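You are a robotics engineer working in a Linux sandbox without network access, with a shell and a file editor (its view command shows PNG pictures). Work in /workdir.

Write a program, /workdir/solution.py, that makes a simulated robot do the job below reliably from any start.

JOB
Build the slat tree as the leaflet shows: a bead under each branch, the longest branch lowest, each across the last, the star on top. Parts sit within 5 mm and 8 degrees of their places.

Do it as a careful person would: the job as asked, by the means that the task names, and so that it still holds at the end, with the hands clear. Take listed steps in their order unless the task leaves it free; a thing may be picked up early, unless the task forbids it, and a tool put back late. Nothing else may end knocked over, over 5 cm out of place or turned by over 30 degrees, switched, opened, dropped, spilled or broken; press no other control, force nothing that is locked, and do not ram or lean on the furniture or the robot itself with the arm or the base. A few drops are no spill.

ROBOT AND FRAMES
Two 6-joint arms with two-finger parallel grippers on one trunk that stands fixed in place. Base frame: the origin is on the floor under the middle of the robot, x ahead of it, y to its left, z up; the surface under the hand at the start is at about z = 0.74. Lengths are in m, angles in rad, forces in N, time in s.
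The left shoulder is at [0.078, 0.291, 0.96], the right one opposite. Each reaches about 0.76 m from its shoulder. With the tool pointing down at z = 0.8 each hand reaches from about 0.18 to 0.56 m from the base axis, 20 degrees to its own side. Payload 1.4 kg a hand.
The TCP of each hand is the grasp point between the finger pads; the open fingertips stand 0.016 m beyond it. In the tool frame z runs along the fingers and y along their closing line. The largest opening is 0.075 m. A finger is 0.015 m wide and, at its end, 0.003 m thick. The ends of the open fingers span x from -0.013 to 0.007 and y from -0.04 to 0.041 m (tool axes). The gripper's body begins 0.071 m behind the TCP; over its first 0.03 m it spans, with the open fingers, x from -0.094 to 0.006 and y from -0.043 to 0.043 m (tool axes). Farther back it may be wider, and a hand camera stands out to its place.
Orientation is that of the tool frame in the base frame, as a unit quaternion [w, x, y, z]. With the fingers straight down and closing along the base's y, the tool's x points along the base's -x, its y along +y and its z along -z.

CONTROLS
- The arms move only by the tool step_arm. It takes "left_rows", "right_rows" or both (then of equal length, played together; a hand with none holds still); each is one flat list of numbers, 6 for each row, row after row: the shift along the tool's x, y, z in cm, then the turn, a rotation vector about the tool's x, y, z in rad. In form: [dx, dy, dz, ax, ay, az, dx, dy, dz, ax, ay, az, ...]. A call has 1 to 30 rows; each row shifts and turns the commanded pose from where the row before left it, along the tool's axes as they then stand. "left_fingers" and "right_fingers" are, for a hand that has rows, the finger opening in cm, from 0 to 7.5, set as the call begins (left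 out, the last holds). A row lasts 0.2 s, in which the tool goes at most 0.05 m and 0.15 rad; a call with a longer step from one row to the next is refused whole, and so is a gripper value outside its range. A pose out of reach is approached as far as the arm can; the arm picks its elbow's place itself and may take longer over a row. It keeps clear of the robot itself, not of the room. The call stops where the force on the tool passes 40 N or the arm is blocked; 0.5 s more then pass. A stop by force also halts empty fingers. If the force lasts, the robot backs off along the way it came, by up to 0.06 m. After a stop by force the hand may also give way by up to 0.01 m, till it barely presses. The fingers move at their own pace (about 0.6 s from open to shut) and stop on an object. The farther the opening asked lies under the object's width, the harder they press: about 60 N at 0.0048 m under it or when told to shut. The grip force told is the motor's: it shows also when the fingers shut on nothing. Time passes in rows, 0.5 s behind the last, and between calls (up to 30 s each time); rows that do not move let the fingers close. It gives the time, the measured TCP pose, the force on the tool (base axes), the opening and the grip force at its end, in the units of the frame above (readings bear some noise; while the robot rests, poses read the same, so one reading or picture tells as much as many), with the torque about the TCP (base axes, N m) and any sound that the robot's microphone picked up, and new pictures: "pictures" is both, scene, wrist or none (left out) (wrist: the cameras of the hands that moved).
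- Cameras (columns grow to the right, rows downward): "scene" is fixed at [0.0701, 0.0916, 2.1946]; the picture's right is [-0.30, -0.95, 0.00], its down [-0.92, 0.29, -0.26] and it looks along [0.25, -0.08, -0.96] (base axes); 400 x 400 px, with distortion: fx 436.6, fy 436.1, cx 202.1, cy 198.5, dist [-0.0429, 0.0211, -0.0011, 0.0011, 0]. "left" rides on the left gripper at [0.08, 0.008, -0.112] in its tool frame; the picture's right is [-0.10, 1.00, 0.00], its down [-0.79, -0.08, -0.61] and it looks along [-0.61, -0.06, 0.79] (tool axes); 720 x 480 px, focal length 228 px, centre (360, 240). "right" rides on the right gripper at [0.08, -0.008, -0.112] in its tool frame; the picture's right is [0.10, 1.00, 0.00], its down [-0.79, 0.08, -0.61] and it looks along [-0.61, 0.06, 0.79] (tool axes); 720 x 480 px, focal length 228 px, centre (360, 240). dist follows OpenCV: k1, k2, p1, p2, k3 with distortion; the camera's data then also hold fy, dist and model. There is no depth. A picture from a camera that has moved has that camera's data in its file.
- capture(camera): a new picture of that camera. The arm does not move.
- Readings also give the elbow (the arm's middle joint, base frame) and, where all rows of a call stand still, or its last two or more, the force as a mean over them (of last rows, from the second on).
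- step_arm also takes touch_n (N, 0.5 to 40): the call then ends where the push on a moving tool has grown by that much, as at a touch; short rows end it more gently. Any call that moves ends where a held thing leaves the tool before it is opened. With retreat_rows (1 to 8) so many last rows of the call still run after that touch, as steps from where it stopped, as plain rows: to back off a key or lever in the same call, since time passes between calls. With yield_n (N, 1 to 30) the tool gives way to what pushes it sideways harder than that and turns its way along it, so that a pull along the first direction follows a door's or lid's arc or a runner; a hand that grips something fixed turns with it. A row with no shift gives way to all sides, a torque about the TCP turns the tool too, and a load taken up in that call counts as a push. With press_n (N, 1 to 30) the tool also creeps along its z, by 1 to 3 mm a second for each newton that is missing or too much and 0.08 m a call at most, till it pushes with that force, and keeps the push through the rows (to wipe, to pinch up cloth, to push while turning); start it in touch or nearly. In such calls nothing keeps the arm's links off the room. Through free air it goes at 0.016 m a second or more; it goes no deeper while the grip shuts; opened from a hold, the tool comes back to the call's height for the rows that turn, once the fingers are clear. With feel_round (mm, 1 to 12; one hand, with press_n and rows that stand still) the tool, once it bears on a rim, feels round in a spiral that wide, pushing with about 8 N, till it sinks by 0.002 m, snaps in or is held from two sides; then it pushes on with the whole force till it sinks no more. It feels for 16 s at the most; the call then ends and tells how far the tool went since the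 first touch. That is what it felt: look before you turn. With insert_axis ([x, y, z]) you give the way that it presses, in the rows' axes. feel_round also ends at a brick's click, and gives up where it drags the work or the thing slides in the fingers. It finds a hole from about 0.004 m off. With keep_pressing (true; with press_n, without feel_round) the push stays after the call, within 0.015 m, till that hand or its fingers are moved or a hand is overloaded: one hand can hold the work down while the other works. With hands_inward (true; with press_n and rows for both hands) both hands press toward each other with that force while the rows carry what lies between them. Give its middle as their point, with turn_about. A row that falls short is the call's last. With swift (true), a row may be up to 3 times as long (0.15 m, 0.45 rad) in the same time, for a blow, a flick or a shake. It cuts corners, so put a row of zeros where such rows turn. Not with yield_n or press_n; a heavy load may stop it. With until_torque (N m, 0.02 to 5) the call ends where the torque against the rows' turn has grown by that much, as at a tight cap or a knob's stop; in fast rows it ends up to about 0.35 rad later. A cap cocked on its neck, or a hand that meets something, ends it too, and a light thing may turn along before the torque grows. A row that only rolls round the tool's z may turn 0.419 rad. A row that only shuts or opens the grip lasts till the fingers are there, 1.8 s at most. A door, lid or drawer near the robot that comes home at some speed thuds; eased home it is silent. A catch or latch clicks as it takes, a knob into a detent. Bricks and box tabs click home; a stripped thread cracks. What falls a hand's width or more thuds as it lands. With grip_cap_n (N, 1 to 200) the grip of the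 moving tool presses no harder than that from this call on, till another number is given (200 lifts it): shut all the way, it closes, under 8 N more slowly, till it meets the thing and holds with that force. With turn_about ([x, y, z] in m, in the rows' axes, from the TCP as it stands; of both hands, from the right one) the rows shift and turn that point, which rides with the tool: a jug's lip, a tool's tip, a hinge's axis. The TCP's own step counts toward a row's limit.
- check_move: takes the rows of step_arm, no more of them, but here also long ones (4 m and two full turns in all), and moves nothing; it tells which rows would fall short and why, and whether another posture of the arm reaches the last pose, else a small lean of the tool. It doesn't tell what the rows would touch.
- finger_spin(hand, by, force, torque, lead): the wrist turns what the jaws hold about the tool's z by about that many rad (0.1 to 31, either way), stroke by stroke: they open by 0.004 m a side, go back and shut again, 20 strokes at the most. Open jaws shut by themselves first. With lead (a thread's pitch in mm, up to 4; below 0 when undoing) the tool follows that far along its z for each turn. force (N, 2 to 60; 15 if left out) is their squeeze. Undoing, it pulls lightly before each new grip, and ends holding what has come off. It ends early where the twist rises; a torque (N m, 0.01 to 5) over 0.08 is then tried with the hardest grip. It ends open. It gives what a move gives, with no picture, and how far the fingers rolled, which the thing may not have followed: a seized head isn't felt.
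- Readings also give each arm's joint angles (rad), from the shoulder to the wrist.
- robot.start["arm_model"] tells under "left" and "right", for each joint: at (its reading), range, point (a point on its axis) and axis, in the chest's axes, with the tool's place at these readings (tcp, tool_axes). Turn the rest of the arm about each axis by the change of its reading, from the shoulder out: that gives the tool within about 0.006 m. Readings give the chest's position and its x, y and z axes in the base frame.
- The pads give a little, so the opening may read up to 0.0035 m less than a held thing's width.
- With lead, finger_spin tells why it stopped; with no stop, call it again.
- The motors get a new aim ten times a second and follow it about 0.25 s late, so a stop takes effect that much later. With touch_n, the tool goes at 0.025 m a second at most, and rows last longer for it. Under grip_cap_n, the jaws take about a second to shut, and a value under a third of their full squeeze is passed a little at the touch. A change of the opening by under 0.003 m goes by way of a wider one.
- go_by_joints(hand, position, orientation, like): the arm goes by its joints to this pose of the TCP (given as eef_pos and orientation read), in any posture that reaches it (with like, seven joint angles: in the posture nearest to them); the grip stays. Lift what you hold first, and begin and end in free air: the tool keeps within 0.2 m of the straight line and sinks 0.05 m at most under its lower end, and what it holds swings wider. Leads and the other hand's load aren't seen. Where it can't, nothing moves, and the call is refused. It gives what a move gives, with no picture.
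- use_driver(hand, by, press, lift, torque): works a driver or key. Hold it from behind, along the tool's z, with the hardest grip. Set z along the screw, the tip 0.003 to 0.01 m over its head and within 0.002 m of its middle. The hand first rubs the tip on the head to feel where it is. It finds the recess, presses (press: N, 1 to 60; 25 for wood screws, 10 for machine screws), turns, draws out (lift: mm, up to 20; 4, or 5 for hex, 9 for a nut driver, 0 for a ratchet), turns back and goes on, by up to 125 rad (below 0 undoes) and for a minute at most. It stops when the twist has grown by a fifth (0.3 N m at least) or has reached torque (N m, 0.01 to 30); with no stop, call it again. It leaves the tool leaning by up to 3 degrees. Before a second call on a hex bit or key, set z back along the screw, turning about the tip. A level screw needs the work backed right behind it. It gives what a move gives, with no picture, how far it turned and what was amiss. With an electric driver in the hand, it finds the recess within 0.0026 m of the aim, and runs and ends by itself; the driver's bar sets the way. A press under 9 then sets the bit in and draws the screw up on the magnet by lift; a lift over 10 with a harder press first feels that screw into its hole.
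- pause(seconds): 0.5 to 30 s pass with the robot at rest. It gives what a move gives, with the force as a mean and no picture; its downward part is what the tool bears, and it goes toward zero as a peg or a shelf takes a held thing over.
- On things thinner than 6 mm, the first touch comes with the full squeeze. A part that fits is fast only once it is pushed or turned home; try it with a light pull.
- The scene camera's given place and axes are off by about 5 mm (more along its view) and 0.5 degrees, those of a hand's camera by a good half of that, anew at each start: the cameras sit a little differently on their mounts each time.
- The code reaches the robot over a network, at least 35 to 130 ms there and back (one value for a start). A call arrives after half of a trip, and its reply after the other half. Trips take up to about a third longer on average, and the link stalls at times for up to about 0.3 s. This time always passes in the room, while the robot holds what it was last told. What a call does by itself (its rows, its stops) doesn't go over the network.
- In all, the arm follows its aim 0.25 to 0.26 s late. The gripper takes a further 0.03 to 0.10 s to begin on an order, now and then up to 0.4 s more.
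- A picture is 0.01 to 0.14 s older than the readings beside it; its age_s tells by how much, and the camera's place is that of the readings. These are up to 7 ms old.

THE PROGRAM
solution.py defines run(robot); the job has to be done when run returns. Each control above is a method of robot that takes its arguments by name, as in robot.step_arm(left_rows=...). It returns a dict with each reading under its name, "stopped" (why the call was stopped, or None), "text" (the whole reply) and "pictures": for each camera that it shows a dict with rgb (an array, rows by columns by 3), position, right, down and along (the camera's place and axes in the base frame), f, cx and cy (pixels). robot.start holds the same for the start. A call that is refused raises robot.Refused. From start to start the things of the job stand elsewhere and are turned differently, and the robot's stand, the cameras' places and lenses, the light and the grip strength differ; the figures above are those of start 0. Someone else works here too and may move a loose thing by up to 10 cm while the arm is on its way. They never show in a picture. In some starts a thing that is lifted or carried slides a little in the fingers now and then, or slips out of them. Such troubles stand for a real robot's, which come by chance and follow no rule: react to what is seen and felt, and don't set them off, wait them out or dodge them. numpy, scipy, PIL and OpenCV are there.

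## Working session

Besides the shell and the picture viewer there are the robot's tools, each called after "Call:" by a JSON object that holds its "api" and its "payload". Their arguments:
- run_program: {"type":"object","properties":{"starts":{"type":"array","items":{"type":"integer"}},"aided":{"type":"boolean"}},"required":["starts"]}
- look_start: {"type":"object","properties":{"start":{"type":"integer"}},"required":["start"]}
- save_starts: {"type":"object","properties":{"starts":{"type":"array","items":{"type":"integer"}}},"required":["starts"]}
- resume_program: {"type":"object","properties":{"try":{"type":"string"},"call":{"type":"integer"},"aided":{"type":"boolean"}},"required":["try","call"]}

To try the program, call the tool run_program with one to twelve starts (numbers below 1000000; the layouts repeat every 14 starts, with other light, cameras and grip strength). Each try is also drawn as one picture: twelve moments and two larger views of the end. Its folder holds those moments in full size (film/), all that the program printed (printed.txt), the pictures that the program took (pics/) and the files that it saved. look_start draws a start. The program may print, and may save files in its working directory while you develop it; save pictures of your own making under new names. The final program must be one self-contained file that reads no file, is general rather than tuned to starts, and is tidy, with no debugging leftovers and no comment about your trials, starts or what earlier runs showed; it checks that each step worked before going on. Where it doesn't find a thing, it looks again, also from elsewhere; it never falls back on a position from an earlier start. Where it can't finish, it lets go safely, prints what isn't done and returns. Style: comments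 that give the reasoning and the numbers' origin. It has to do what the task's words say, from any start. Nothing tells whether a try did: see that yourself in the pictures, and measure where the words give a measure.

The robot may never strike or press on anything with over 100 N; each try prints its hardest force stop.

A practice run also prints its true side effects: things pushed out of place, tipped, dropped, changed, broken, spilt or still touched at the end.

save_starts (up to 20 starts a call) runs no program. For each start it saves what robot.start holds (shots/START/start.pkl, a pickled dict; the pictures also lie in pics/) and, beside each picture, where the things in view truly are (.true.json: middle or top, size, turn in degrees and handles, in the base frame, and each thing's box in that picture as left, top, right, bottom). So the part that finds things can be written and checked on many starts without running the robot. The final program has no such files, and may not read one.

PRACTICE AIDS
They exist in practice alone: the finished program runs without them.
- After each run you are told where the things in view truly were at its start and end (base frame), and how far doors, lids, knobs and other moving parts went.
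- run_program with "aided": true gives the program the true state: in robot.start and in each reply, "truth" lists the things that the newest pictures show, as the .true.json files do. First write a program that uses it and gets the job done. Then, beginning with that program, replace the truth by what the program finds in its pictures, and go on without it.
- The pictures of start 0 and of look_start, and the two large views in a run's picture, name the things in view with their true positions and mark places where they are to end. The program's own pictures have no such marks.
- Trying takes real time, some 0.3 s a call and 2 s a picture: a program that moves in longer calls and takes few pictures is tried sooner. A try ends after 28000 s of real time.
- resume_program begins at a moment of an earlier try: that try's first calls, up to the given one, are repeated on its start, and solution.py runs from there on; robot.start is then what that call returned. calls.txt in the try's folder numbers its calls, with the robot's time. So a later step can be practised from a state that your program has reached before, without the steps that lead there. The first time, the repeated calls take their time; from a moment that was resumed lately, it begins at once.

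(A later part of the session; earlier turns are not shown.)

```bash
cd /workdir; ls; ls dev; wc -l src/*
```

```text
__pycache__
build.sh
cmp.py
col.py
dev
m_scene.png
mm.py
mont.py
pics
pnp0.py
runs
shots
solution.py
src
start0
sum.py
v1.png
v2.png
arm0.py
cal0.pkl
cal1.pkl
cal10.pkl
cal11.pkl
cal12.pkl
cal13.pkl
cal2.pkl
cal3.pkl
cal4.pkl
cal5.pkl
cal6.pkl
cal7.pkl
cal8.pkl
cal9.pkl
dbg.py
dry.sh
e1.py
e2.py
e3.py
e4.py
ed.py
f1.py
fake.py
g1.py
g2.py
k1.py
k2.py
k3.py
k4.py
k5.py
k6.py
k7.py
kin.py
lib.py
m1.pkl
m1.py
m2.py
m3.pkl
m3.py
m4.py
m5.py
m6.py
o1.txt
o2.txt
p1.py
p2.py
p3.py
p4.py
p5.py
par.sh
q1.py
r1.py
rec.py
s1.py
t1.py
t2.py
ta.pkl
tb.pkl
v1.py
v2.py
v3.py
v4.py
v5.py
v6.py
v7.py
vis0.py
  140 src/a_geom.py
  120 src/b_parts.py
  174 src/c_arm.py
  348 src/d_see.py
  179 src/e_scene.py
  247 src/f_move.py
  306 src/g_plan.py
  321 src/h_build.py
 1835 total
```

```bash
cd /workdir; cat src/a_geom.py src/b_parts.py src/c_arm.py
```

```text
import heapq
import math
from collections import namedtuple
from contextlib import suppress
from functools import cached_property
from itertools import islice, product, takewhile

import cv2
import numpy as np
from scipy.spatial import ConvexHull
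from scipy.spatial.transform import Rotation

# ---------------------------------------------------------------- geometry

DEG = math.pi / 180
UP = np.array([0.0, 0.0, 1.0])


def rot_x(a):
    c, s = math.cos(a), math.sin(a)
    return np.array([[1, 0, 0], [0, c, -s], [0, s, c]])


def rot_y(a):
    c, s = math.cos(a), math.sin(a)
    return np.array([[c, 0, s], [0, 1, 0], [-s, 0, c]])


def rot_z(a):
    c, s = math.cos(a), math.sin(a)
    return np.array([[c, -s, 0], [s, c, 0], [0, 0, 1]])


def rot(vector):
    return cv2.Rodrigues(np.array(vector, float))[0]


def rotvec(R):
    return Rotation.from_matrix(R).as_rotvec()


def pose(R=np.eye(3), p=(0, 0, 0)):
    T = np.eye(4)
    T[:3, :3], T[:3, 3] = R, p
    return T


def inv(T):
    return pose(T[:3, :3].T, -T[:3, :3].T @ T[:3, 3])


def apply(T, points):
    return points @ T[:3, :3].T + T[:3, 3]


def shifted(T, by):
    return pose(T[:3, :3], T[:3, 3] + by)


def nudge(x):
    """The pose for six numbers: a rotation vector, then a shift."""
    return pose(rot(x[:3]), x[3:])


def twists(T):
    """Turns about a pose's axes and shifts along them, as turns and shifts about the base's origin."""
    R, (x, y, z) = T[:3, :3], T[:3, 3]
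    out = np.zeros((6, 6))
    out[:3, :3] = out[3:, 3:] = R
    out[3:, :3] = np.array([[0, -z, y], [z, 0, -x], [-y, x, 0]]) @ R
    return out


def between(A, B, step):
    """Poses on the straight way from A (left out) to B; 1 rad counts as 0.3 m."""
    turn, shift = rotvec(A[:3, :3].T @ B[:3, :3]), B[:3, 3] - A[:3, 3]
    n = max(1, math.ceil(max(norm(shift), 0.3 * norm(turn)) / step))
    return [pose(A[:3, :3] @ rot(turn * i / n), A[:3, 3] + shift * i / n) for i in range(1, n + 1)]


def norm(v):
    return float(np.linalg.norm(v))


def wrap(a, period=2 * math.pi):
    return (a + period / 2) % period - period / 2


def yaw_of(T):
    return math.atan2(T[1, 0], T[0, 0])


def ramp(x, low, high):
    return np.clip((x - low) / (high - low), 0, 1)


def hand_axes(yaw, lean):
    """Tool axes with a level closing line; the fingers point down and, by lean, toward yaw."""
    return rot_z(yaw) @ rot_y(math.pi - lean)


def box(xs, ys, zs):
    return np.array(list(product(xs, ys, zs)), float)


def circle(radius, z, n=24):
    a = np.arange(n) * 2 * math.pi / n
    return np.c_[radius * np.cos(a), radius * np.sin(a), np.full(n, z)]


class Solid:
    """A convex piece. It gives outlines, hides things from a camera and tells clearances."""

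    def __init__(self, *corners):
        self.corners = np.vstack(corners)
        hull = ConvexHull(self.corners)
        planes = np.unique(hull.equations.round(6), axis=0)
        self.normals, self.offsets = planes[:, :3], planes[:, 3]
        self.middle = self.corners.mean(0)
        self.radius = np.linalg.norm(self.corners - self.middle, axis=1).max()
        gap = 0.005 if np.ptp(self.corners, axis=0).min() < 0.04 else 0.02
        edges = {tuple(sorted((s[i], s[i - 1]))) for s in hull.simplices for i in range(3)}
        dots = np.vstack([np.linspace(a, b, 2 + int(norm(a - b) / gap))
                          for a, b in self.corners[sorted(edges)]])
        self.dots = dots[np.unique((dots / gap).round(), axis=0, return_index=True)[1]]

    def clearance(self, points):
        """Least distance of the points from the solid (never too large; 0.05 m at most)."""
        near = points[((points - self.middle) ** 2).sum(1) < (self.radius + 0.05) ** 2]
        return (near @ self.normals.T + self.offsets).max(1).min(initial=0.05)

    def hides(self, eye, points, grow):
        """Which points the solid, grown by a margin, hides from the eye."""
        height = self.normals @ eye + self.offsets - grow
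        slope = (points - eye) @ self.normals.T + 1e-12
        cross = -height / slope
        enter = np.where(slope < 0, cross, 0).max(1).clip(0)
        return enter < np.where(slope > 0, cross, 1).min(1).clip(max=1)


# ---------------------------------------------------------------- the kit
# All sizes are the kit's own, in m, measured in close pictures of its parts.

TABLE_Z = 0.74
TRAY_HALF, TRAY_FLOOR, TRAY_RIM = (0.15, 0.13), 0.004, 0.014
STAND_RADIUS, STAND_HEIGHT, STAND_DEPTH = 0.0625, 0.036, 0.028
TRUNK_LENGTH, TRUNK_WIDTH = 0.237, 0.010
BEAD_WIDTH, BEAD_HEIGHT = 0.027, 0.016
BRANCH_WIDTH, BRANCH_HEIGHT, BRANCH_POINT = 0.024, 0.012, 0.011
BRANCH_LENGTHS = (0.180, 0.158, 0.136, 0.114, 0.092, 0.070, 0.048)
STAR_HEIGHT, STAR_WIDTH, STAR_DEPTH = 0.062, 0.014, 0.013


class Shape:
    """A part's form about its middle, z up as in the finished tree.

    rims: level rings on its top, as (corners, colour inside). rests: the ways in
    which it can lie, as (turn, height of the middle), the usual one first.
    period: the turn about z after which it looks the same.
    """

    def __init__(self, kind, solids, width=0.0, height=0.0, rests=(), period=0.0, rims=(), length=0.0):
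        self.kind, self.solids, self.width, self.height = kind, solids, width, height
        self.rests, self.period, self.rims, self.length = rests, period, rims, length
        self.corners = np.vstack([s.corners for s in solids])
        self.dots = np.vstack([s.dots for s in solids])
        self.name = f"{length * 1000:.0f} mm branch" if kind == "branch" else kind

    def pieces(self, T):
        return [(solid, T) for solid in self.solids]


def square(side, z):
    return box((-side / 2, side / 2), (-side / 2, side / 2), [z])


def branch_shape(length):
    x, y, z = length / 2, BRANCH_WIDTH / 2, BRANCH_HEIGHT / 2
    slat = Solid(box((-x, x), [0], (-z, z)), box((BRANCH_POINT - x, x - BRANCH_POINT), (-y, y), (-z, z)))
    return Shape("branch", [slat], BRANCH_WIDTH, BRANCH_HEIGHT, [(np.eye(3), z), (rot_x(90 * DEG), y)],
                 math.pi, [(square(0.0105, z), "dark")], length)


def star_solids():
    """Five points (radii 29 and 14 mm, 33 mm up) on a round socket (24 mm wide, 18 mm high)."""
    foot = -STAR_HEIGHT / 2
    kite = np.array([[r * math.sin(a), y, r * math.cos(a)] for y in (-STAR_WIDTH / 2, STAR_WIDTH / 2)
                     for r, a in ((0.029, 0), (0.014, 36 * DEG), (0.014, -36 * DEG), (0, 0))])
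    points = [Solid(kite @ rot_y(72 * DEG * k) + (foot + 0.033) * UP) for k in range(5)]
    return points + [Solid(circle(0.012, foot), circle(0.012, foot + 0.018))]


STAND = Shape("stand", [Solid(*(circle(STAND_RADIUS, z * STAND_HEIGHT) for z in (-0.5, 0.5)))],
              2 * STAND_RADIUS, STAND_HEIGHT, [(np.eye(3), STAND_HEIGHT / 2)], math.pi / 2,
              [(circle(0.0603, STAND_HEIGHT / 2, 48), "light"), (square(0.0105, STAND_HEIGHT / 2 - 0.001), "dark")])
# Both ends of the trunk taper to half its width over their last 4 mm.
TRUNK = Shape("trunk", [Solid(*(square(side * TRUNK_WIDTH, end * (TRUNK_LENGTH / 2 - back))
                                for end in (-1, 1) for side, back in ((0.5, 0), (1, 0.004))))],
              TRUNK_WIDTH, TRUNK_LENGTH, [(rot_y(90 * DEG), TRUNK_WIDTH / 2)], math.pi / 2)
BEAD = Shape("bead", [Solid(*(circle(math.sqrt(BEAD_WIDTH ** 2 / 4 - z * z), z)
                              for z in np.linspace(-0.5, 0.5, 7) * BEAD_HEIGHT))],
             BEAD_WIDTH, BEAD_HEIGHT, [(np.eye(3), BEAD_HEIGHT / 2), (rot_x(90 * DEG), BEAD_WIDTH / 2)],
             0.0, [(circle(0.0075, BEAD_HEIGHT / 2), "dark")])
BRANCHES = [branch_shape(length) for length in BRANCH_LENGTHS]
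STAR = Shape("star", star_solids(), STAR_WIDTH, STAR_HEIGHT,
             [(np.eye(3), STAR_HEIGHT / 2), (rot_x(96.5 * DEG), 0.0105)], math.pi)
# The leaflet's order: stand, trunk, then a bead and a branch seven times, then the star.
STACK = [shape for branch in BRANCHES for shape in (BEAD, branch)] + [STAR]
KIT = [STAND, TRUNK] + STACK


class Estimate:
    """A pose that a fit may change: a first guess, and how far off it may be (rad, m, own axes).

    With a parent (the hand that holds a part, the trunk that bears it) it rides on that.
    """

    parent = None

    def expect(self, local, spread=np.zeros(6)):
        self.guess, self.spread, self.x = local, np.array(spread, float), np.zeros(6)
        self.update()
        return self

    def update(self):
        self.local = self.guess @ nudge(self.x * self.spread)

    @property
    def T(self):
        return self.parent.T @ self.local if self.parent else self.local

    def levers(self):
        """For each estimate that it depends on, how that one's numbers move it."""
        return {self: twists(self.T) * self.spread, **(self.parent.levers() if self.parent else {})}


class Part(Estimate):
    def __init__(self, shape, local, parent=None):
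        self.shape, self.parent = shape, parent
        self.expect(local)

    def attach(self, parent):
        T, self.parent = self.T, parent
        self.expect(inv(parent.T) @ T if parent else T)

    def loosen(self, shift, turn, rise=0.0, tilt=0.0):
        """Let a fit move it: level shift, turn about the vertical, rise and tilt."""
        vertical = np.arange(3) == abs(self.T[2, :3]).argmax()
        spread = np.r_[np.where(vertical, turn, tilt), np.where(vertical, rise, shift)]
        spread[2] *= self.shape.period > 0
        return self.expect(self.local, spread)

    @property
    def xy(self):
        return self.T[:2, 3]

    def pieces(self):
        return self.shape.pieces(self.T)


# ---------------------------------------------------------------- the arms

JOINTS = [0, 1, 3, 4, 5, 6]  # of the seven readings, the third belongs to no real joint
# Link sizes, as arm_model gives them: the two shoulder axes lie 0.02 m apart, then come
# upper arm, forearm, the wrist's link and the TCP's place from the wrist's last two axes.
SHOULDER, UPPER_ARM, FOREARM, WRIST = 0.02, 0.264, np.array([0.245, 0, 0.06]), 0.074
TCP_OFFSET = np.array([0.044, 0, 0.1663])
LINK_MASSES = (1.2, 1.0, 0.45, 0.4, 0.6)  # rough, in kg: the calibration scales their effect
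LINK_SOLIDS = (Solid(box((-0.035, 0.035), (-0.045, 0.045), (0, 0.30))),
               Solid(box((-0.03, 0.28), (-0.04, 0.04), (0.025, 0.095))),
               Solid(box((-0.03, 0.105), (-0.035, 0.035), (-0.03, 0.10))))
# Gripper body (the task's figures), wrist motor, and the camera with its rod, in tool axes.
HAND_SOLIDS = [Solid(box((-0.094, 0.006), (-0.05, 0.05), (-0.101, -0.071))),
               Solid(box((-0.09, -0.014), (-0.03, 0.03), (-0.17, -0.10)))]
CAMERA_SOLIDS = [Solid(box((-0.012, 0.012), (-0.02, 0.02), (-0.022, 0)) @ rot_y(38 * DEG) + [0.08, 0, -0.112]),
                 Solid(box((-0.014, 0.08), (-0.012, 0.012), (-0.135, -0.118)))]
# A fingertip's outline as its camera sees it; y counts outward from the pad.
FINGER_LINE = np.array([[5.5, 19.6, -40], [5.5, 7.7, -11.6], [5.5, 2.8, 15.7],
                        [5.5, 0.45, 15.7], [-9.0, 0.45, 15.7], [-39.0, 0.45, -30]]) / 1000
FINGER_SOLIDS = {side: [Solid(*(box((back, 0.0055), (0, side * thick), [z]) for back, thick, z in pair))
                        for pair in (((-0.009, 0.003, 0.0157), (-0.027, 0.008, -0.012)),
                                     ((-0.027, 0.008, -0.012), (-0.052, 0.024, -0.05)),
                                     ((-0.052, 0.024, -0.05), (-0.094, 0.036, -0.074)))]
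                 for side in (-1, 1)}

# What lies between the motors' readings and the true pose, as (usual value, spread): the
# joints' zeros; their give under gravity (per N m), play under gravity and give under
# friction; the tilt and shift of the arm's foot; the camera's seat. The spreads cover the
# task's "some millimetres and 2 to 6 degrees"; the survey fits all of it anew.
ERRORS = {"zero": (np.zeros(6), np.array([0.4, 0.8, 0.8, 3, 2.5, 2.5]) * DEG),
          "sag": (np.array([0, 0.04, 0.06, 0.22, 0.03, 0]) * DEG, np.array([0, 0.03, 0.07, 0.12, 0.1, 0]) * DEG),
          "play": (np.array([0, 0, 0, 0.1, 0.13, 0]) * DEG, np.array([0, 0, 0, 0.08, 0.07, 0]) * DEG),
          "drag": (np.array([-0.1, -0.13, -0.12, -0.09, -0.2, -0.08]), np.full(6, 0.05)),
          "foot": (np.array([0, -0.9 * DEG, 0, 0, 0, 0]), np.r_[0.4 * DEG, 0.5 * DEG, 0, 0.012, 0.006, 0.008]),
          "camera": (np.zeros(6), np.repeat([0.25 * DEG, 0.003], 3))}
ERROR_MEAN, ERROR_SPREAD = (np.array([pair[i] for pair in ERRORS.values()]) for i in (0, 1))


def hand_pieces(tool, opening, camera=True):
    fingers = [(solid, shifted(tool, tool[:3, 1] * side * opening / 2))
               for side, solids in FINGER_SOLIDS.items() for solid in solids]
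    return fingers + [(solid, tool) for solid in HAND_SOLIDS + CAMERA_SOLIDS * camera]


class Posture:
    """One reading of an arm, with all that its true pose depends on."""

    def __init__(self, arm, reply):
        w, x, y, z = reply[arm.name + "_orientation"]
        self.read = pose(Rotation.from_quat([x, y, z, w]).as_matrix(), reply[arm.name + "_eef_pos"])
        self.q = arm.solve(self.read)[0]
        self.opening = reply[arm.name + "_gripper_width"]
        self.force = np.array(reply[arm.name + "_contact_force"])
        self.torque = arm.gravity(self.q)
        self.lag = np.zeros(6)


class Arm:
    def __init__(self, name, start):
        self.name, self.side = name, 1 if name == "left" else -1
        model = start["arm_model"][name]
        self.limits = np.array(model["range"])[JOINTS]
        self.foot = np.array(start["chest position"]) + np.array(model["point"][0]) * [1, 1, 0]
        self.now = Posture(self, start)
        self.aim = self.now.read  # rows count from the commanded pose
        self.heading = np.zeros(6)  # from -1 to 1, the way that each joint last went
        picture = start["pictures"][name]
        axes = Rotation.from_matrix(np.array([picture[k] for k in ("right", "down", "along")]).T)
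        self.given_mount = inv(self.now.read) @ pose(axes.as_matrix(), picture["position"])
        self.x = np.zeros(ERROR_MEAN.size)
        self.white = None
        self.held, self.width = None, 0.0
        self.update()

    def update(self):
        self.errors = dict(zip(ERRORS, ERROR_MEAN + ERROR_SPREAD * self.x.reshape(-1, 6)))
        self.base = pose(p=self.foot) @ nudge(self.errors["foot"]) @ pose(p=-self.foot)
        self.mount = self.given_mount @ nudge(self.errors["camera"])

    def frames(self, q):
        """Frames of upper arm, forearm, wrist and tool for these joint angles."""
        R = rot_z(-self.side * q[0])
        upper = pose(R @ rot_y(q[1]), self.foot + SHOULDER * R[:, 0])
        fore = upper @ pose(rot_y(q[2] - math.pi / 2), UPPER_ARM * UP)
        wrist = fore @ pose(rot_y(q[3]), FOREARM)
        R = rot_z(self.side * (q[4] - math.pi / 2)) @ rot_x(-self.side * q[5]) @ rot_y(math.pi / 2)
        return upper, fore, wrist, wrist @ pose(R, R @ TCP_OFFSET + [WRIST, 0, 0])

    def solve(self, tool):
        """Joint angles (elbow up) for a tool pose, and how much of the arm's length is to spare."""
        R = tool[:3, :3]
        x, y, z = tool[:3, 3] - R @ TCP_OFFSET - self.foot
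        bearing = math.atan2(y, x)
        R = rot_z(-bearing) @ R
        pitch = math.pi / 2 + math.atan2(-R[0, 2], -R[2, 2])
        swing = math.asin(max(-1, min(1, R[1, 2])))
        R = (rot_y(pitch) @ rot_z(swing)).T @ R
        out, up = math.hypot(x, y) - SHOULDER - WRIST * math.cos(pitch), z + WRIST * math.sin(pitch)
        a, b, span = UPPER_ARM, norm(FOREARM), math.hypot(out, up)
        raised = math.atan2(up, out) + math.acos(min(1, (a * a + span * span - b * b) / (2 * a * span)))
        fore = (math.atan2(up - a * math.sin(raised), out - a * math.cos(raised))
                - math.atan2(FOREARM[2], FOREARM[0]))
        q = np.array([-self.side * bearing, math.pi / 2 - raised, raised - fore, pitch + fore,
                      math.pi / 2 + self.side * swing, -self.side * math.atan2(R[2, 1], R[1, 1])])
        return q, a + b - span

    def gravity(self, q):
        """The torque of the arm's weight about each joint."""
        upper, fore, wrist, tool = self.frames(q)
        joints = [upper[:3, 3], fore[:3, 3], wrist[:3, 3], apply(tool, -TCP_OFFSET)]
        centres = np.array([(a + b) / 2 for a, b in zip(joints, joints[1:])]
                           + [joints[3] + d * tool[:3, 2] for d in (0.016, 0.076)])
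        torque = np.zeros(6)
        for j, axis in enumerate([upper[:3, 1]] * 3 + [self.side * wrist[:3, 2]]):
            lever = np.dot(LINK_MASSES[j:], centres[j:] - joints[j])
            torque[j + 1] = 9.8 * (lever[0] * axis[1] - lever[1] * axis[0])
        return torque

    def slack(self, torque):
        """True joint angles less the motors', at rest."""
        return self.errors["zero"] + self.errors["sag"] * torque + self.errors["play"] * np.tanh(torque / 0.1)

    def true_tool(self, posture):
        q = posture.q + self.slack(posture.torque) + self.errors["drag"] * posture.lag
        return self.base @ self.frames(q)[-1]

    def levers(self, posture):
        """How each of the errors moves the tool."""
        upper, fore, wrist, tool = self.true_frames(posture.q)
        knuckle = apply(tool, -TCP_OFFSET)
        axes = np.array([-self.side * UP, upper[:3, 1], fore[:3, 1], wrist[:3, 1],
                         self.side * wrist[:3, 2], -self.side * tool[:3, 2]])
        joints = np.c_[axes, np.cross([self.foot, upper[:3, 3], fore[:3, 3], wrist[:3, 3], knuckle, knuckle], axes)].T
        blocks = [joints * k for k in (1, posture.torque, np.tanh(posture.torque / 0.1), posture.lag)]
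        return np.hstack(blocks + [twists(pose(p=self.foot)), np.zeros((6, 6))]) * ERROR_SPREAD.ravel()

    @property
    def tool(self):
        return self.true_tool(self.now)

    def holds(self):
        """Whether the fingers are still held apart by what they took."""
        return bool(self.held) and self.now.opening > self.width / 2

    def motors_for(self, tool):
        """Motor angles that truly bring the tool there, and the leeway left to the arm's limits.

        Leeway is in rad; 1 mm of length to spare, or of distance from the arm itself, counts as 0.01 rad.
        """
        q, spare = self.solve(inv(self.base) @ tool)
        if spare < 0:
            return q, 10 * spare
        if spare > 0.12:
            spare = min(spare, self.elbow_room(q))
        q = q - self.slack(self.gravity(q))
        return q, min(10 * spare, (q - self.limits[:, 0]).min(), (self.limits[:, 1] - q).min())

    def elbow_room(self, q):
        """How much nearer fingers and camera may come to the arm's foot or upper arm; the robot halts short of them."""
        upper, fore, _, tool = self.frames(q)
        spine = np.vstack([self.foot - 0.07 * UP, np.linspace(upper[:3, 3], fore[:3, 3], 6)])
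        return min(np.linalg.norm(spine - apply(tool, point), axis=1).min() - needed
                   for point, needed in ((np.zeros(3), 0.14), (self.mount[:3, 3], 0.095)))

    def true_frames(self, q):
        return [self.base @ T for T in self.frames(q + self.slack(self.gravity(q)))]

    def pieces(self, q=None, load=True):
        """The arm's solids and those of what it holds, at these motor angles or as it stands."""
        *links, tool = self.true_frames(self.now.q if q is None else q)
        held = self.held.shape.pieces(tool @ self.held.local) if load and self.held else []
        return list(zip(LINK_SOLIDS, links)) + hand_pieces(tool, self.now.opening) + held
```

```bash
cd /workdir; cat src/h_build.py
```

```text
# ---------------------------------------------------------------- building

ENTRY = 0.012  # three times the trunk's taper: by then a part is on, or plainly held up
MAX_STEPS, MAX_MISHAPS = 120, 20
# Where to look for a thing that is missing: beside the robot's shelf first, which the survey sees worst.
LOOKOUTS = [(x, side * y) for x in (0.17, 0.45, 0.68) for y in (0.52, 0.3, 0.08) for side in (-1, 1)]


class Builder(Rig):
    def __init__(self, robot):
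        super().__init__(robot)
        self.tree = []  # the stand and what is mounted on it, from below

    def seat(self):
        """Where the next part of the leaflet goes."""
        shape, stand = KIT[len(self.tree)], self.tree[0]
        if shape is TRUNK:
            return Seat(stand, shape, (STAND_HEIGHT + TRUNK_LENGTH) / 2 - STAND_DEPTH, STAND_DEPTH, [0])
        trunk, stack = self.tree[1], self.tree[2:]
        foot = STAND_DEPTH - TRUNK_LENGTH / 2 + sum(part.shape.height for part in stack)
        turns = [yaw_of(part.guess) for part in stack if part.shape is not BEAD]
        if shape is BEAD:
            turns = [0]
        elif shape is STAR:  # the leaflet shows it in line with the longest branch
            turns = turns[:1]
        else:
            turns = [turns[-1] + math.pi / 2] if turns else [0, math.pi / 2]
        return Seat(trunk, shape, foot + shape.height / 2, TRUNK_LENGTH / 2 - foot, turns)

    # Looking

    def inspect(self, arm, points, distance, slope, *left_out):
        """A view of these points from a good place, or None where this arm has none."""
        hiders = [piece for thing in self.scene.things if thing not in left_out for piece in thing.pieces()]
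        for tool in islice(self.viewpoints(arm, points, hiders, self.room(arm, alone=True), distance, slope), 0, 4, 3):
            with suppress(Mishap):
                self.make_way(arm, [tool])
                self.travel(arm, tool, OPEN)
                return self.look(arm)[0]
        return None

    def nearest_arms(self, xy):
        return sorted((arm for arm in self.arms if not arm.held), key=lambda arm: norm(arm.foot[:2] - xy))

    def search(self, places=()):
        """Look for the missing parts: from both sides at the likely places, then all over the table."""
        looks = [(arm, xy) for xy in places for arm in self.nearest_arms(xy)]
        for arm, xy in looks + [(self.nearest_arms(xy)[0], xy) for xy in LOOKOUTS]:
            if self.scene.missing():
                view = self.inspect(arm, circle(0.02, TABLE_Z + 0.02, 6) + [*xy, 0], 0.28, 55 * DEG, *self.scene.parts)
                if view:
                    self.scene.notice(view, self.tree)
                    SHOW('search', [view], [], [])

    def lose(self, part, xy):
        self.scene.parts.remove(part)
        self.scene.lost_at.append(xy)

    def see_loose(self, arm, part):
        """Measure a part anew, right before the hand goes down to it."""
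        view = self.look(arm)[0]
        marks = match([view], [part], self.scene.things, [part.loosen(0.003, 0.05, 0.0005)], (8, 4, 2, 2))
        SHOW('before', [view], [part], marks)
        self.scene.lay(part)
        if not borne_out(marks, part):
            self.lose(part, part.xy)
            raise Mishap(f"the {part.shape.name} is no longer where it was")

    def see_held(self, arm):
        """Measure how a part sits in the fingers. If it has slid far, other first guesses are tried."""
        view, part = self.look(arm)[0], arm.held
        results, before = [], part.local
        for x, z, turn in sorted(product((0, -0.007, 0.007), (0, -0.007, 0.007), (0, -0.3, 0.3)), key=np.count_nonzero):
            part.expect(pose(rot_y(turn), PAD + [x, 0, z]) @ pose(p=-PAD) @ before).loosen(0.004, 0.1, 0.003, 0.1)
            marks = match([view], [part], [], [part], (10, 6, 3, 2, 2))
            results.append((agreement(marks, part)[0] - 0.05 * np.count_nonzero([x, z, turn]), part.local))
            if results[-1][0] > 0.6:
                break
        score, local = max(results, key=lambda result: result[0])
        part.expect(local if score > 0.45 else before)
        SHOW('held', [view], [part], marks)
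        LOG('in hand', len(results), (local[:3, 3] - before[:3, 3]) * 1e3, rotvec(local[:3, :3] @ before[:3, :3].T) / DEG)
        return score > 0.45

    def fit_tree(self, views, part):
        """Measure the tree, which wobbles and slides a little at each touch, and a part at it, as the first view sees them."""
        stand, *mounted = self.tree
        free = views[1:] + [self.scene.lay(stand).loosen(0.004, 0.02, 0.0007, 0.003), *mounted, part]
        marks = match(views, self.tree + [part], self.scene.things, free, (8, 4, 2, 2))
        SHOW('tree', views, self.tree[:2] + [part], marks)
        return marks

    def adopt(self, arm, part, seat, local):
        """Count a part to the tree if it is seen on its seat, be it from where the hands are or from nearer."""
        part.parent = seat.base
        # Trunk and holes have about 0.6 mm of play, which allows some 2 degrees.
        place = pose(rot_z(yaw_of(local)), local[:3, 3])
        spread = [0.02, 0.02, 0.02, 0.002, 0.002, 0.001] if part.shape is TRUNK else [0.015, 0.015, 0.03, 0.0004, 0.0004, 0.0007]
        for other in (None, arm, self.other(arm)):
            part.expect(place, spread)
            views = ([self.inspect(other, apply(part.T, part.shape.corners), 0.25, 20 * DEG, *self.tree, part)]
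                     if other else self.look(arm, self.other(arm)))
            if views[0] and borne_out(self.fit_tree(views, part), part) and norm(part.local[:3, 3] - place[:3, 3]) < 0.005:
                self.tree.append(part)
                return True
        return False

    # Handling

    def reach(self, part, grip, opening):
        """Bring the fingers down to a part, after a last look at it."""
        arm = grip.arm
        self.make_way(arm, grip.approach(part.T))
        self.travel(arm, grip.approach(part.T)[0], opening)
        self.see_loose(arm, part)
        _, over, tool = grip.approach(part.T)
        self.glide(arm, over, tool)
        return tool

    def leave(self, grip, T):
        self.glide(grip.arm, *grip.approach(T)[1::-1])

    def take(self, plan):
        _, part, grip, _ = plan
        arm, opening = grip.arm, grip.opening(part.T, self.room(None, part, alone=True))
        self.settle(arm, self.reach(part, grip, opening), PAD)
        self.grip(arm, SHUT)
        LOG('width', arm.now.opening, grip.width)
        T = part.T
        if not -0.006 < arm.now.opening - grip.width < 0.003:  # the pads give by up to 3.5 mm
            self.grip(arm, opening)
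            self.leave(grip, T)
            self.lose(part, part.xy)
            raise Mishap(f"the fingers missed the {part.shape.name}")
        part.attach(Estimate().expect(arm.tool))
        arm.held, arm.width = part, grip.width
        self.leave(grip, T)

    def put(self, plan):
        _, part, grip, goal = plan
        arm, opening = grip.arm, grip.opening(goal, self.room(None, alone=True))
        self.make_way(arm, grip.approach(goal))
        self.travel(arm, grip.approach(goal)[0])
        self.see_held(arm)
        grip.local = part.local
        self.glide(arm, *grip.approach(goal)[1:])
        self.grip(arm, opening)
        arm.held = part.parent = None
        self.scene.lay(part.expect(arm.tool @ grip.local))
        self.leave(grip, part.T)

    def push(self, plan):
        """Drag or swing a part with the shut fingertips; where it has got to is looked for afterward."""
        _, part, tip, goal = plan
        arm, way = tip.arm, goal[:3, 3] - part.T[:3, 3]
        self.make_way(arm, [tip.tool(part.T), tip.tool(goal)])
        self.travel(arm, raised(tip.tool(part.T), ARRIVAL), SHUT)
        self.see_loose(arm, part)
        tool = tip.tool(part.T)
        self.lose(part, goal[:2, 3])
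        self.glide(arm, raised(tool, 0.01))
        self.settle(arm, raised(tool, 0.01), PAD)
        self.glide(arm, tool, pace=0.1)
        LOG('tip down', (arm.tool - tool)[:3, 3] * 1e3, arm.now.force)
        self.glide(arm, shifted(tool, way), pace=0.12)
        LOG('pulled', (arm.tool - shifted(tool, way))[:3, 3] * 1e3, arm.now.force, 'goal', goal[:3, 3] * 1e3, yaw_of(goal) / DEG)
        self.glide(arm, raised(arm.tool, ARRIVAL))

    def watch(self, plan, seat, drop):
        """Post the other hand's camera where it sees part and trunk meet, across the carrying hand's view."""
        _, part, grip, local = plan
        arm, watcher = grip.arm, self.other(grip.arm)
        way = [grip.tool(seat.pose(local, above)) for above in (seat.slide + HOVER, seat.slide + ARRIVAL, (seat.slide + drop) / 2, drop)]
        swept = [piece for tool in way + [backed(way[-1], RETREAT)] for piece in arm.pieces(arm.motors_for(tool)[0])]
        mouth = seat.pose(local, seat.slide - part.shape.height / 2)[:3, 3]
        points = mouth + np.outer(np.linspace(0, 0.06, 7) if part.shape is TRUNK else np.linspace(-0.008, 0.006, 7), UP)
        hiders = hand_pieces(way[0], grip.width) + [piece for f in self.scene.fixtures for piece in f.pieces()]
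        room = Room([t for t in self.scene.things if t is not part], swept + arm.pieces())
        for tool in self.viewpoints(watcher, points, hiders, room, 0.22, 25 * DEG):
            if abs(tool[:3, 1] @ way[0][:3, 1]) < 0.8:
                return self.travel(watcher, tool, OPEN)
        LOG('NO WATCH')
        return self.rest(watcher)

    def measure(self, plan, seat, above):
        """How far the held part's lower end is off its way, so far above the seat: shift, and turn in rad."""
        _, part, grip, local = plan
        for again in (False, True):
            if again and not self.see_held(grip.arm):
                raise Mishap(f"the {part.shape.name} can't be seen in the fingers")
            marks = self.fit_tree(self.look(grip.arm, self.other(grip.arm)), part.loosen(0.003, 0.05, 0.003, 0.06))
            if agreement(marks, part)[0] > 0.5:
                break
        if above > seat.slide and agreement(marks, seat.base)[0] < 0.3:
            raise Mishap(f"the {seat.base.shape.name} is no longer where it was")
        grip.local, goal = part.local, seat.pose(local, above)
        low = -np.sign(goal[2, 2]) * part.shape.height / 2 * UP
        shift, turn = apply(part.T, low) - apply(goal, low), rotvec(part.T[:3, :3] @ goal[:3, :3].T)
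        LOG('off', above - seat.slide, shift * 1e3, turn / DEG, grip.arm.now.force)
        return shift, norm(turn[:2] if part.shape is BEAD else turn)

    def enter(self, plan, seat):
        """Line the part up by both cameras and feed its first bit; tells whether it went on."""
        _, part, grip, local = plan
        # The taper takes up 2.8 mm. Friction leaves a random 1 to 2 mm of each correction, so
        # the demand is eased from one correction to the next.
        for within in np.linspace(0.0012, 0.0024, 7):
            self.glide(grip.arm, grip.tool(seat.pose(local, seat.slide + HOVER)))
            shift, turn = self.measure(plan, seat, seat.slide + HOVER)
            if norm(shift[:2]) < within and turn < 2 * DEG:
                break
        self.glide(grip.arm, grip.tool(seat.pose(local, seat.slide - ENTRY)), pace=0.08)
        shift, turn = self.measure(plan, seat, seat.slide - ENTRY)
        return norm(shift[:2]) < 0.006 and shift[2] < ENTRY - 0.005 and turn < 8 * DEG

    def mount(self, plan, seat):
        _, part, grip, local = plan
        arm, drop = grip.arm, seat.recall(seat.drop, grip, local)
        self.watch(plan, seat, drop)
        self.travel(arm, grip.tool(seat.pose(local, seat.slide + ARRIVAL)))
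        self.measure(plan, seat, seat.slide + ARRIVAL)
        entered = False
        try:
            entered = self.enter(plan, seat)
            if entered:
                # Trunk and star are pressed home with some 5 N; the others are set down.
                self.glide(arm, grip.tool(seat.pose(local, drop - 0.004 * (part.shape in (TRUNK, STAR)))), pace=0.2)
                LOG('down', drop, (arm.tool - grip.tool(seat.pose(local, drop)))[:3, 3] * 1e3, arm.now.force)
        except Mishap as mishap:
            print(f"{part.shape.name}: {mishap}")
        if arm.holds() and not entered:
            self.glide(arm, raised(arm.tool, HOVER + 0.003), grip.tool(seat.pose(local, seat.slide + ARRIVAL)), pace=0.1)
            raise Mishap(f"the {part.shape.name} did not go on")
        self.grip(arm, grip.width + RELEASE)
        arm.held = None
        self.glide(arm, backed(arm.tool, RETREAT))
        if not self.adopt(arm, part, seat, local):
            self.lose(part, seat.base.xy)
            raise Mishap(f"the {part.shape.name} is not on its seat")

    # The job

    def step(self):
        """Do the next thing that the leaflet's next part needs."""
        if self.scene.lost_at:
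            places, self.scene.lost_at = self.scene.lost_at, []
            self.search(places)
        seat = self.seat()
        for arm in self.arms:
            if arm.held:
                return self.deliver(arm, seat)
        parts = sorted((p for p in self.scene.all(seat.shape) if p not in self.tree), key=lambda p: norm(p.xy - seat.base.xy))
        if not parts:
            self.scene.lost_at.append(seat.base.xy)
            raise Mishap(f"no {seat.shape.name} is to be seen")
        plan = cheapest(plan_mount(self, p, p.T, seat) for p in parts) or first(plan_shift(self, p, p.T, seat) for p in parts)
        if plan:
            LOG('take', plan.part.shape.name, plan.grip.arm.name, lean_of(plan.grip.tool(plan.part.T)) / DEG, plan.cost)
            return self.take(plan)
        plan = first(planner(self, p) for planner in (plan_drag, plan_turn) for p in parts)
        if not plan:
            self.lose(parts[0], parts[0].xy)
            raise Mishap(f"no hand gets at the {seat.shape.name}")
        LOG('push', plan.part.shape.name, plan.grip.arm.name)
        return self.push(plan)

    def deliver(self, arm, seat):
        """Mount what a hand holds, or put it down for a better grip."""
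        part = arm.held
        self.see_held(arm)
        if not arm.holds():
            arm.held = None
            self.lose(part, arm.tool[:2, 3])
            raise Mishap(f"the {part.shape.name} has slipped out")
        grip = Grip(arm, part.shape, part.local, arm.width)
        plan = plan_mount(self, part, part.T, seat, grip)
        if plan:
            LOG('mount', part.shape.name, plan.cost)
            return self.mount(plan, seat)
        plan = plan_shift(self, part, part.T, seat, grip) or plan_shift(self, part, part.T, None, grip)
        if not plan:
            raise Mishap(f"there is no place to put the {part.shape.name} down")
        LOG('put', part.shape.name, plan.cost)
        return self.put(plan)

    def build(self):
        self.survey()
        self.search()
        self.tree, mishaps = self.scene.all(STAND), 0
        for _ in range(MAX_STEPS):
            if 0 < len(self.tree) < len(KIT) and mishaps < MAX_MISHAPS:
                try:
                    self.step()
                except (Mishap, self.robot.Refused) as mishap:
                    print(f"Trying again: {mishap}")
                    LOG('MISHAP', mishap)
                    mishaps += 1

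    def finish(self):
        """Put down what is still held and take both hands clear."""
        for arm in sorted(self.arms, key=lambda arm: not arm.held):
            try:
                if arm.holds():
                    part = arm.held
                    plan = plan_shift(self, part, part.T, None, Grip(arm, part.shape, part.local, arm.width))
                    if plan:
                        self.put(plan)
                self.rest(arm)
            except (Mishap, self.robot.Refused) as mishap:
                print(f"The {arm.name} arm stays where it is: {mishap}")


def run(robot):
    builder = Builder(robot)
    try:
        builder.build()
    except (Mishap, robot.Refused) as mishap:
        print(f"Giving up: {mishap}")
    builder.finish()
    left = [shape.name for shape in KIT[len(builder.tree):]]
    print("Not mounted: " + ", ".join(left) if left else "The tree is built.")
```

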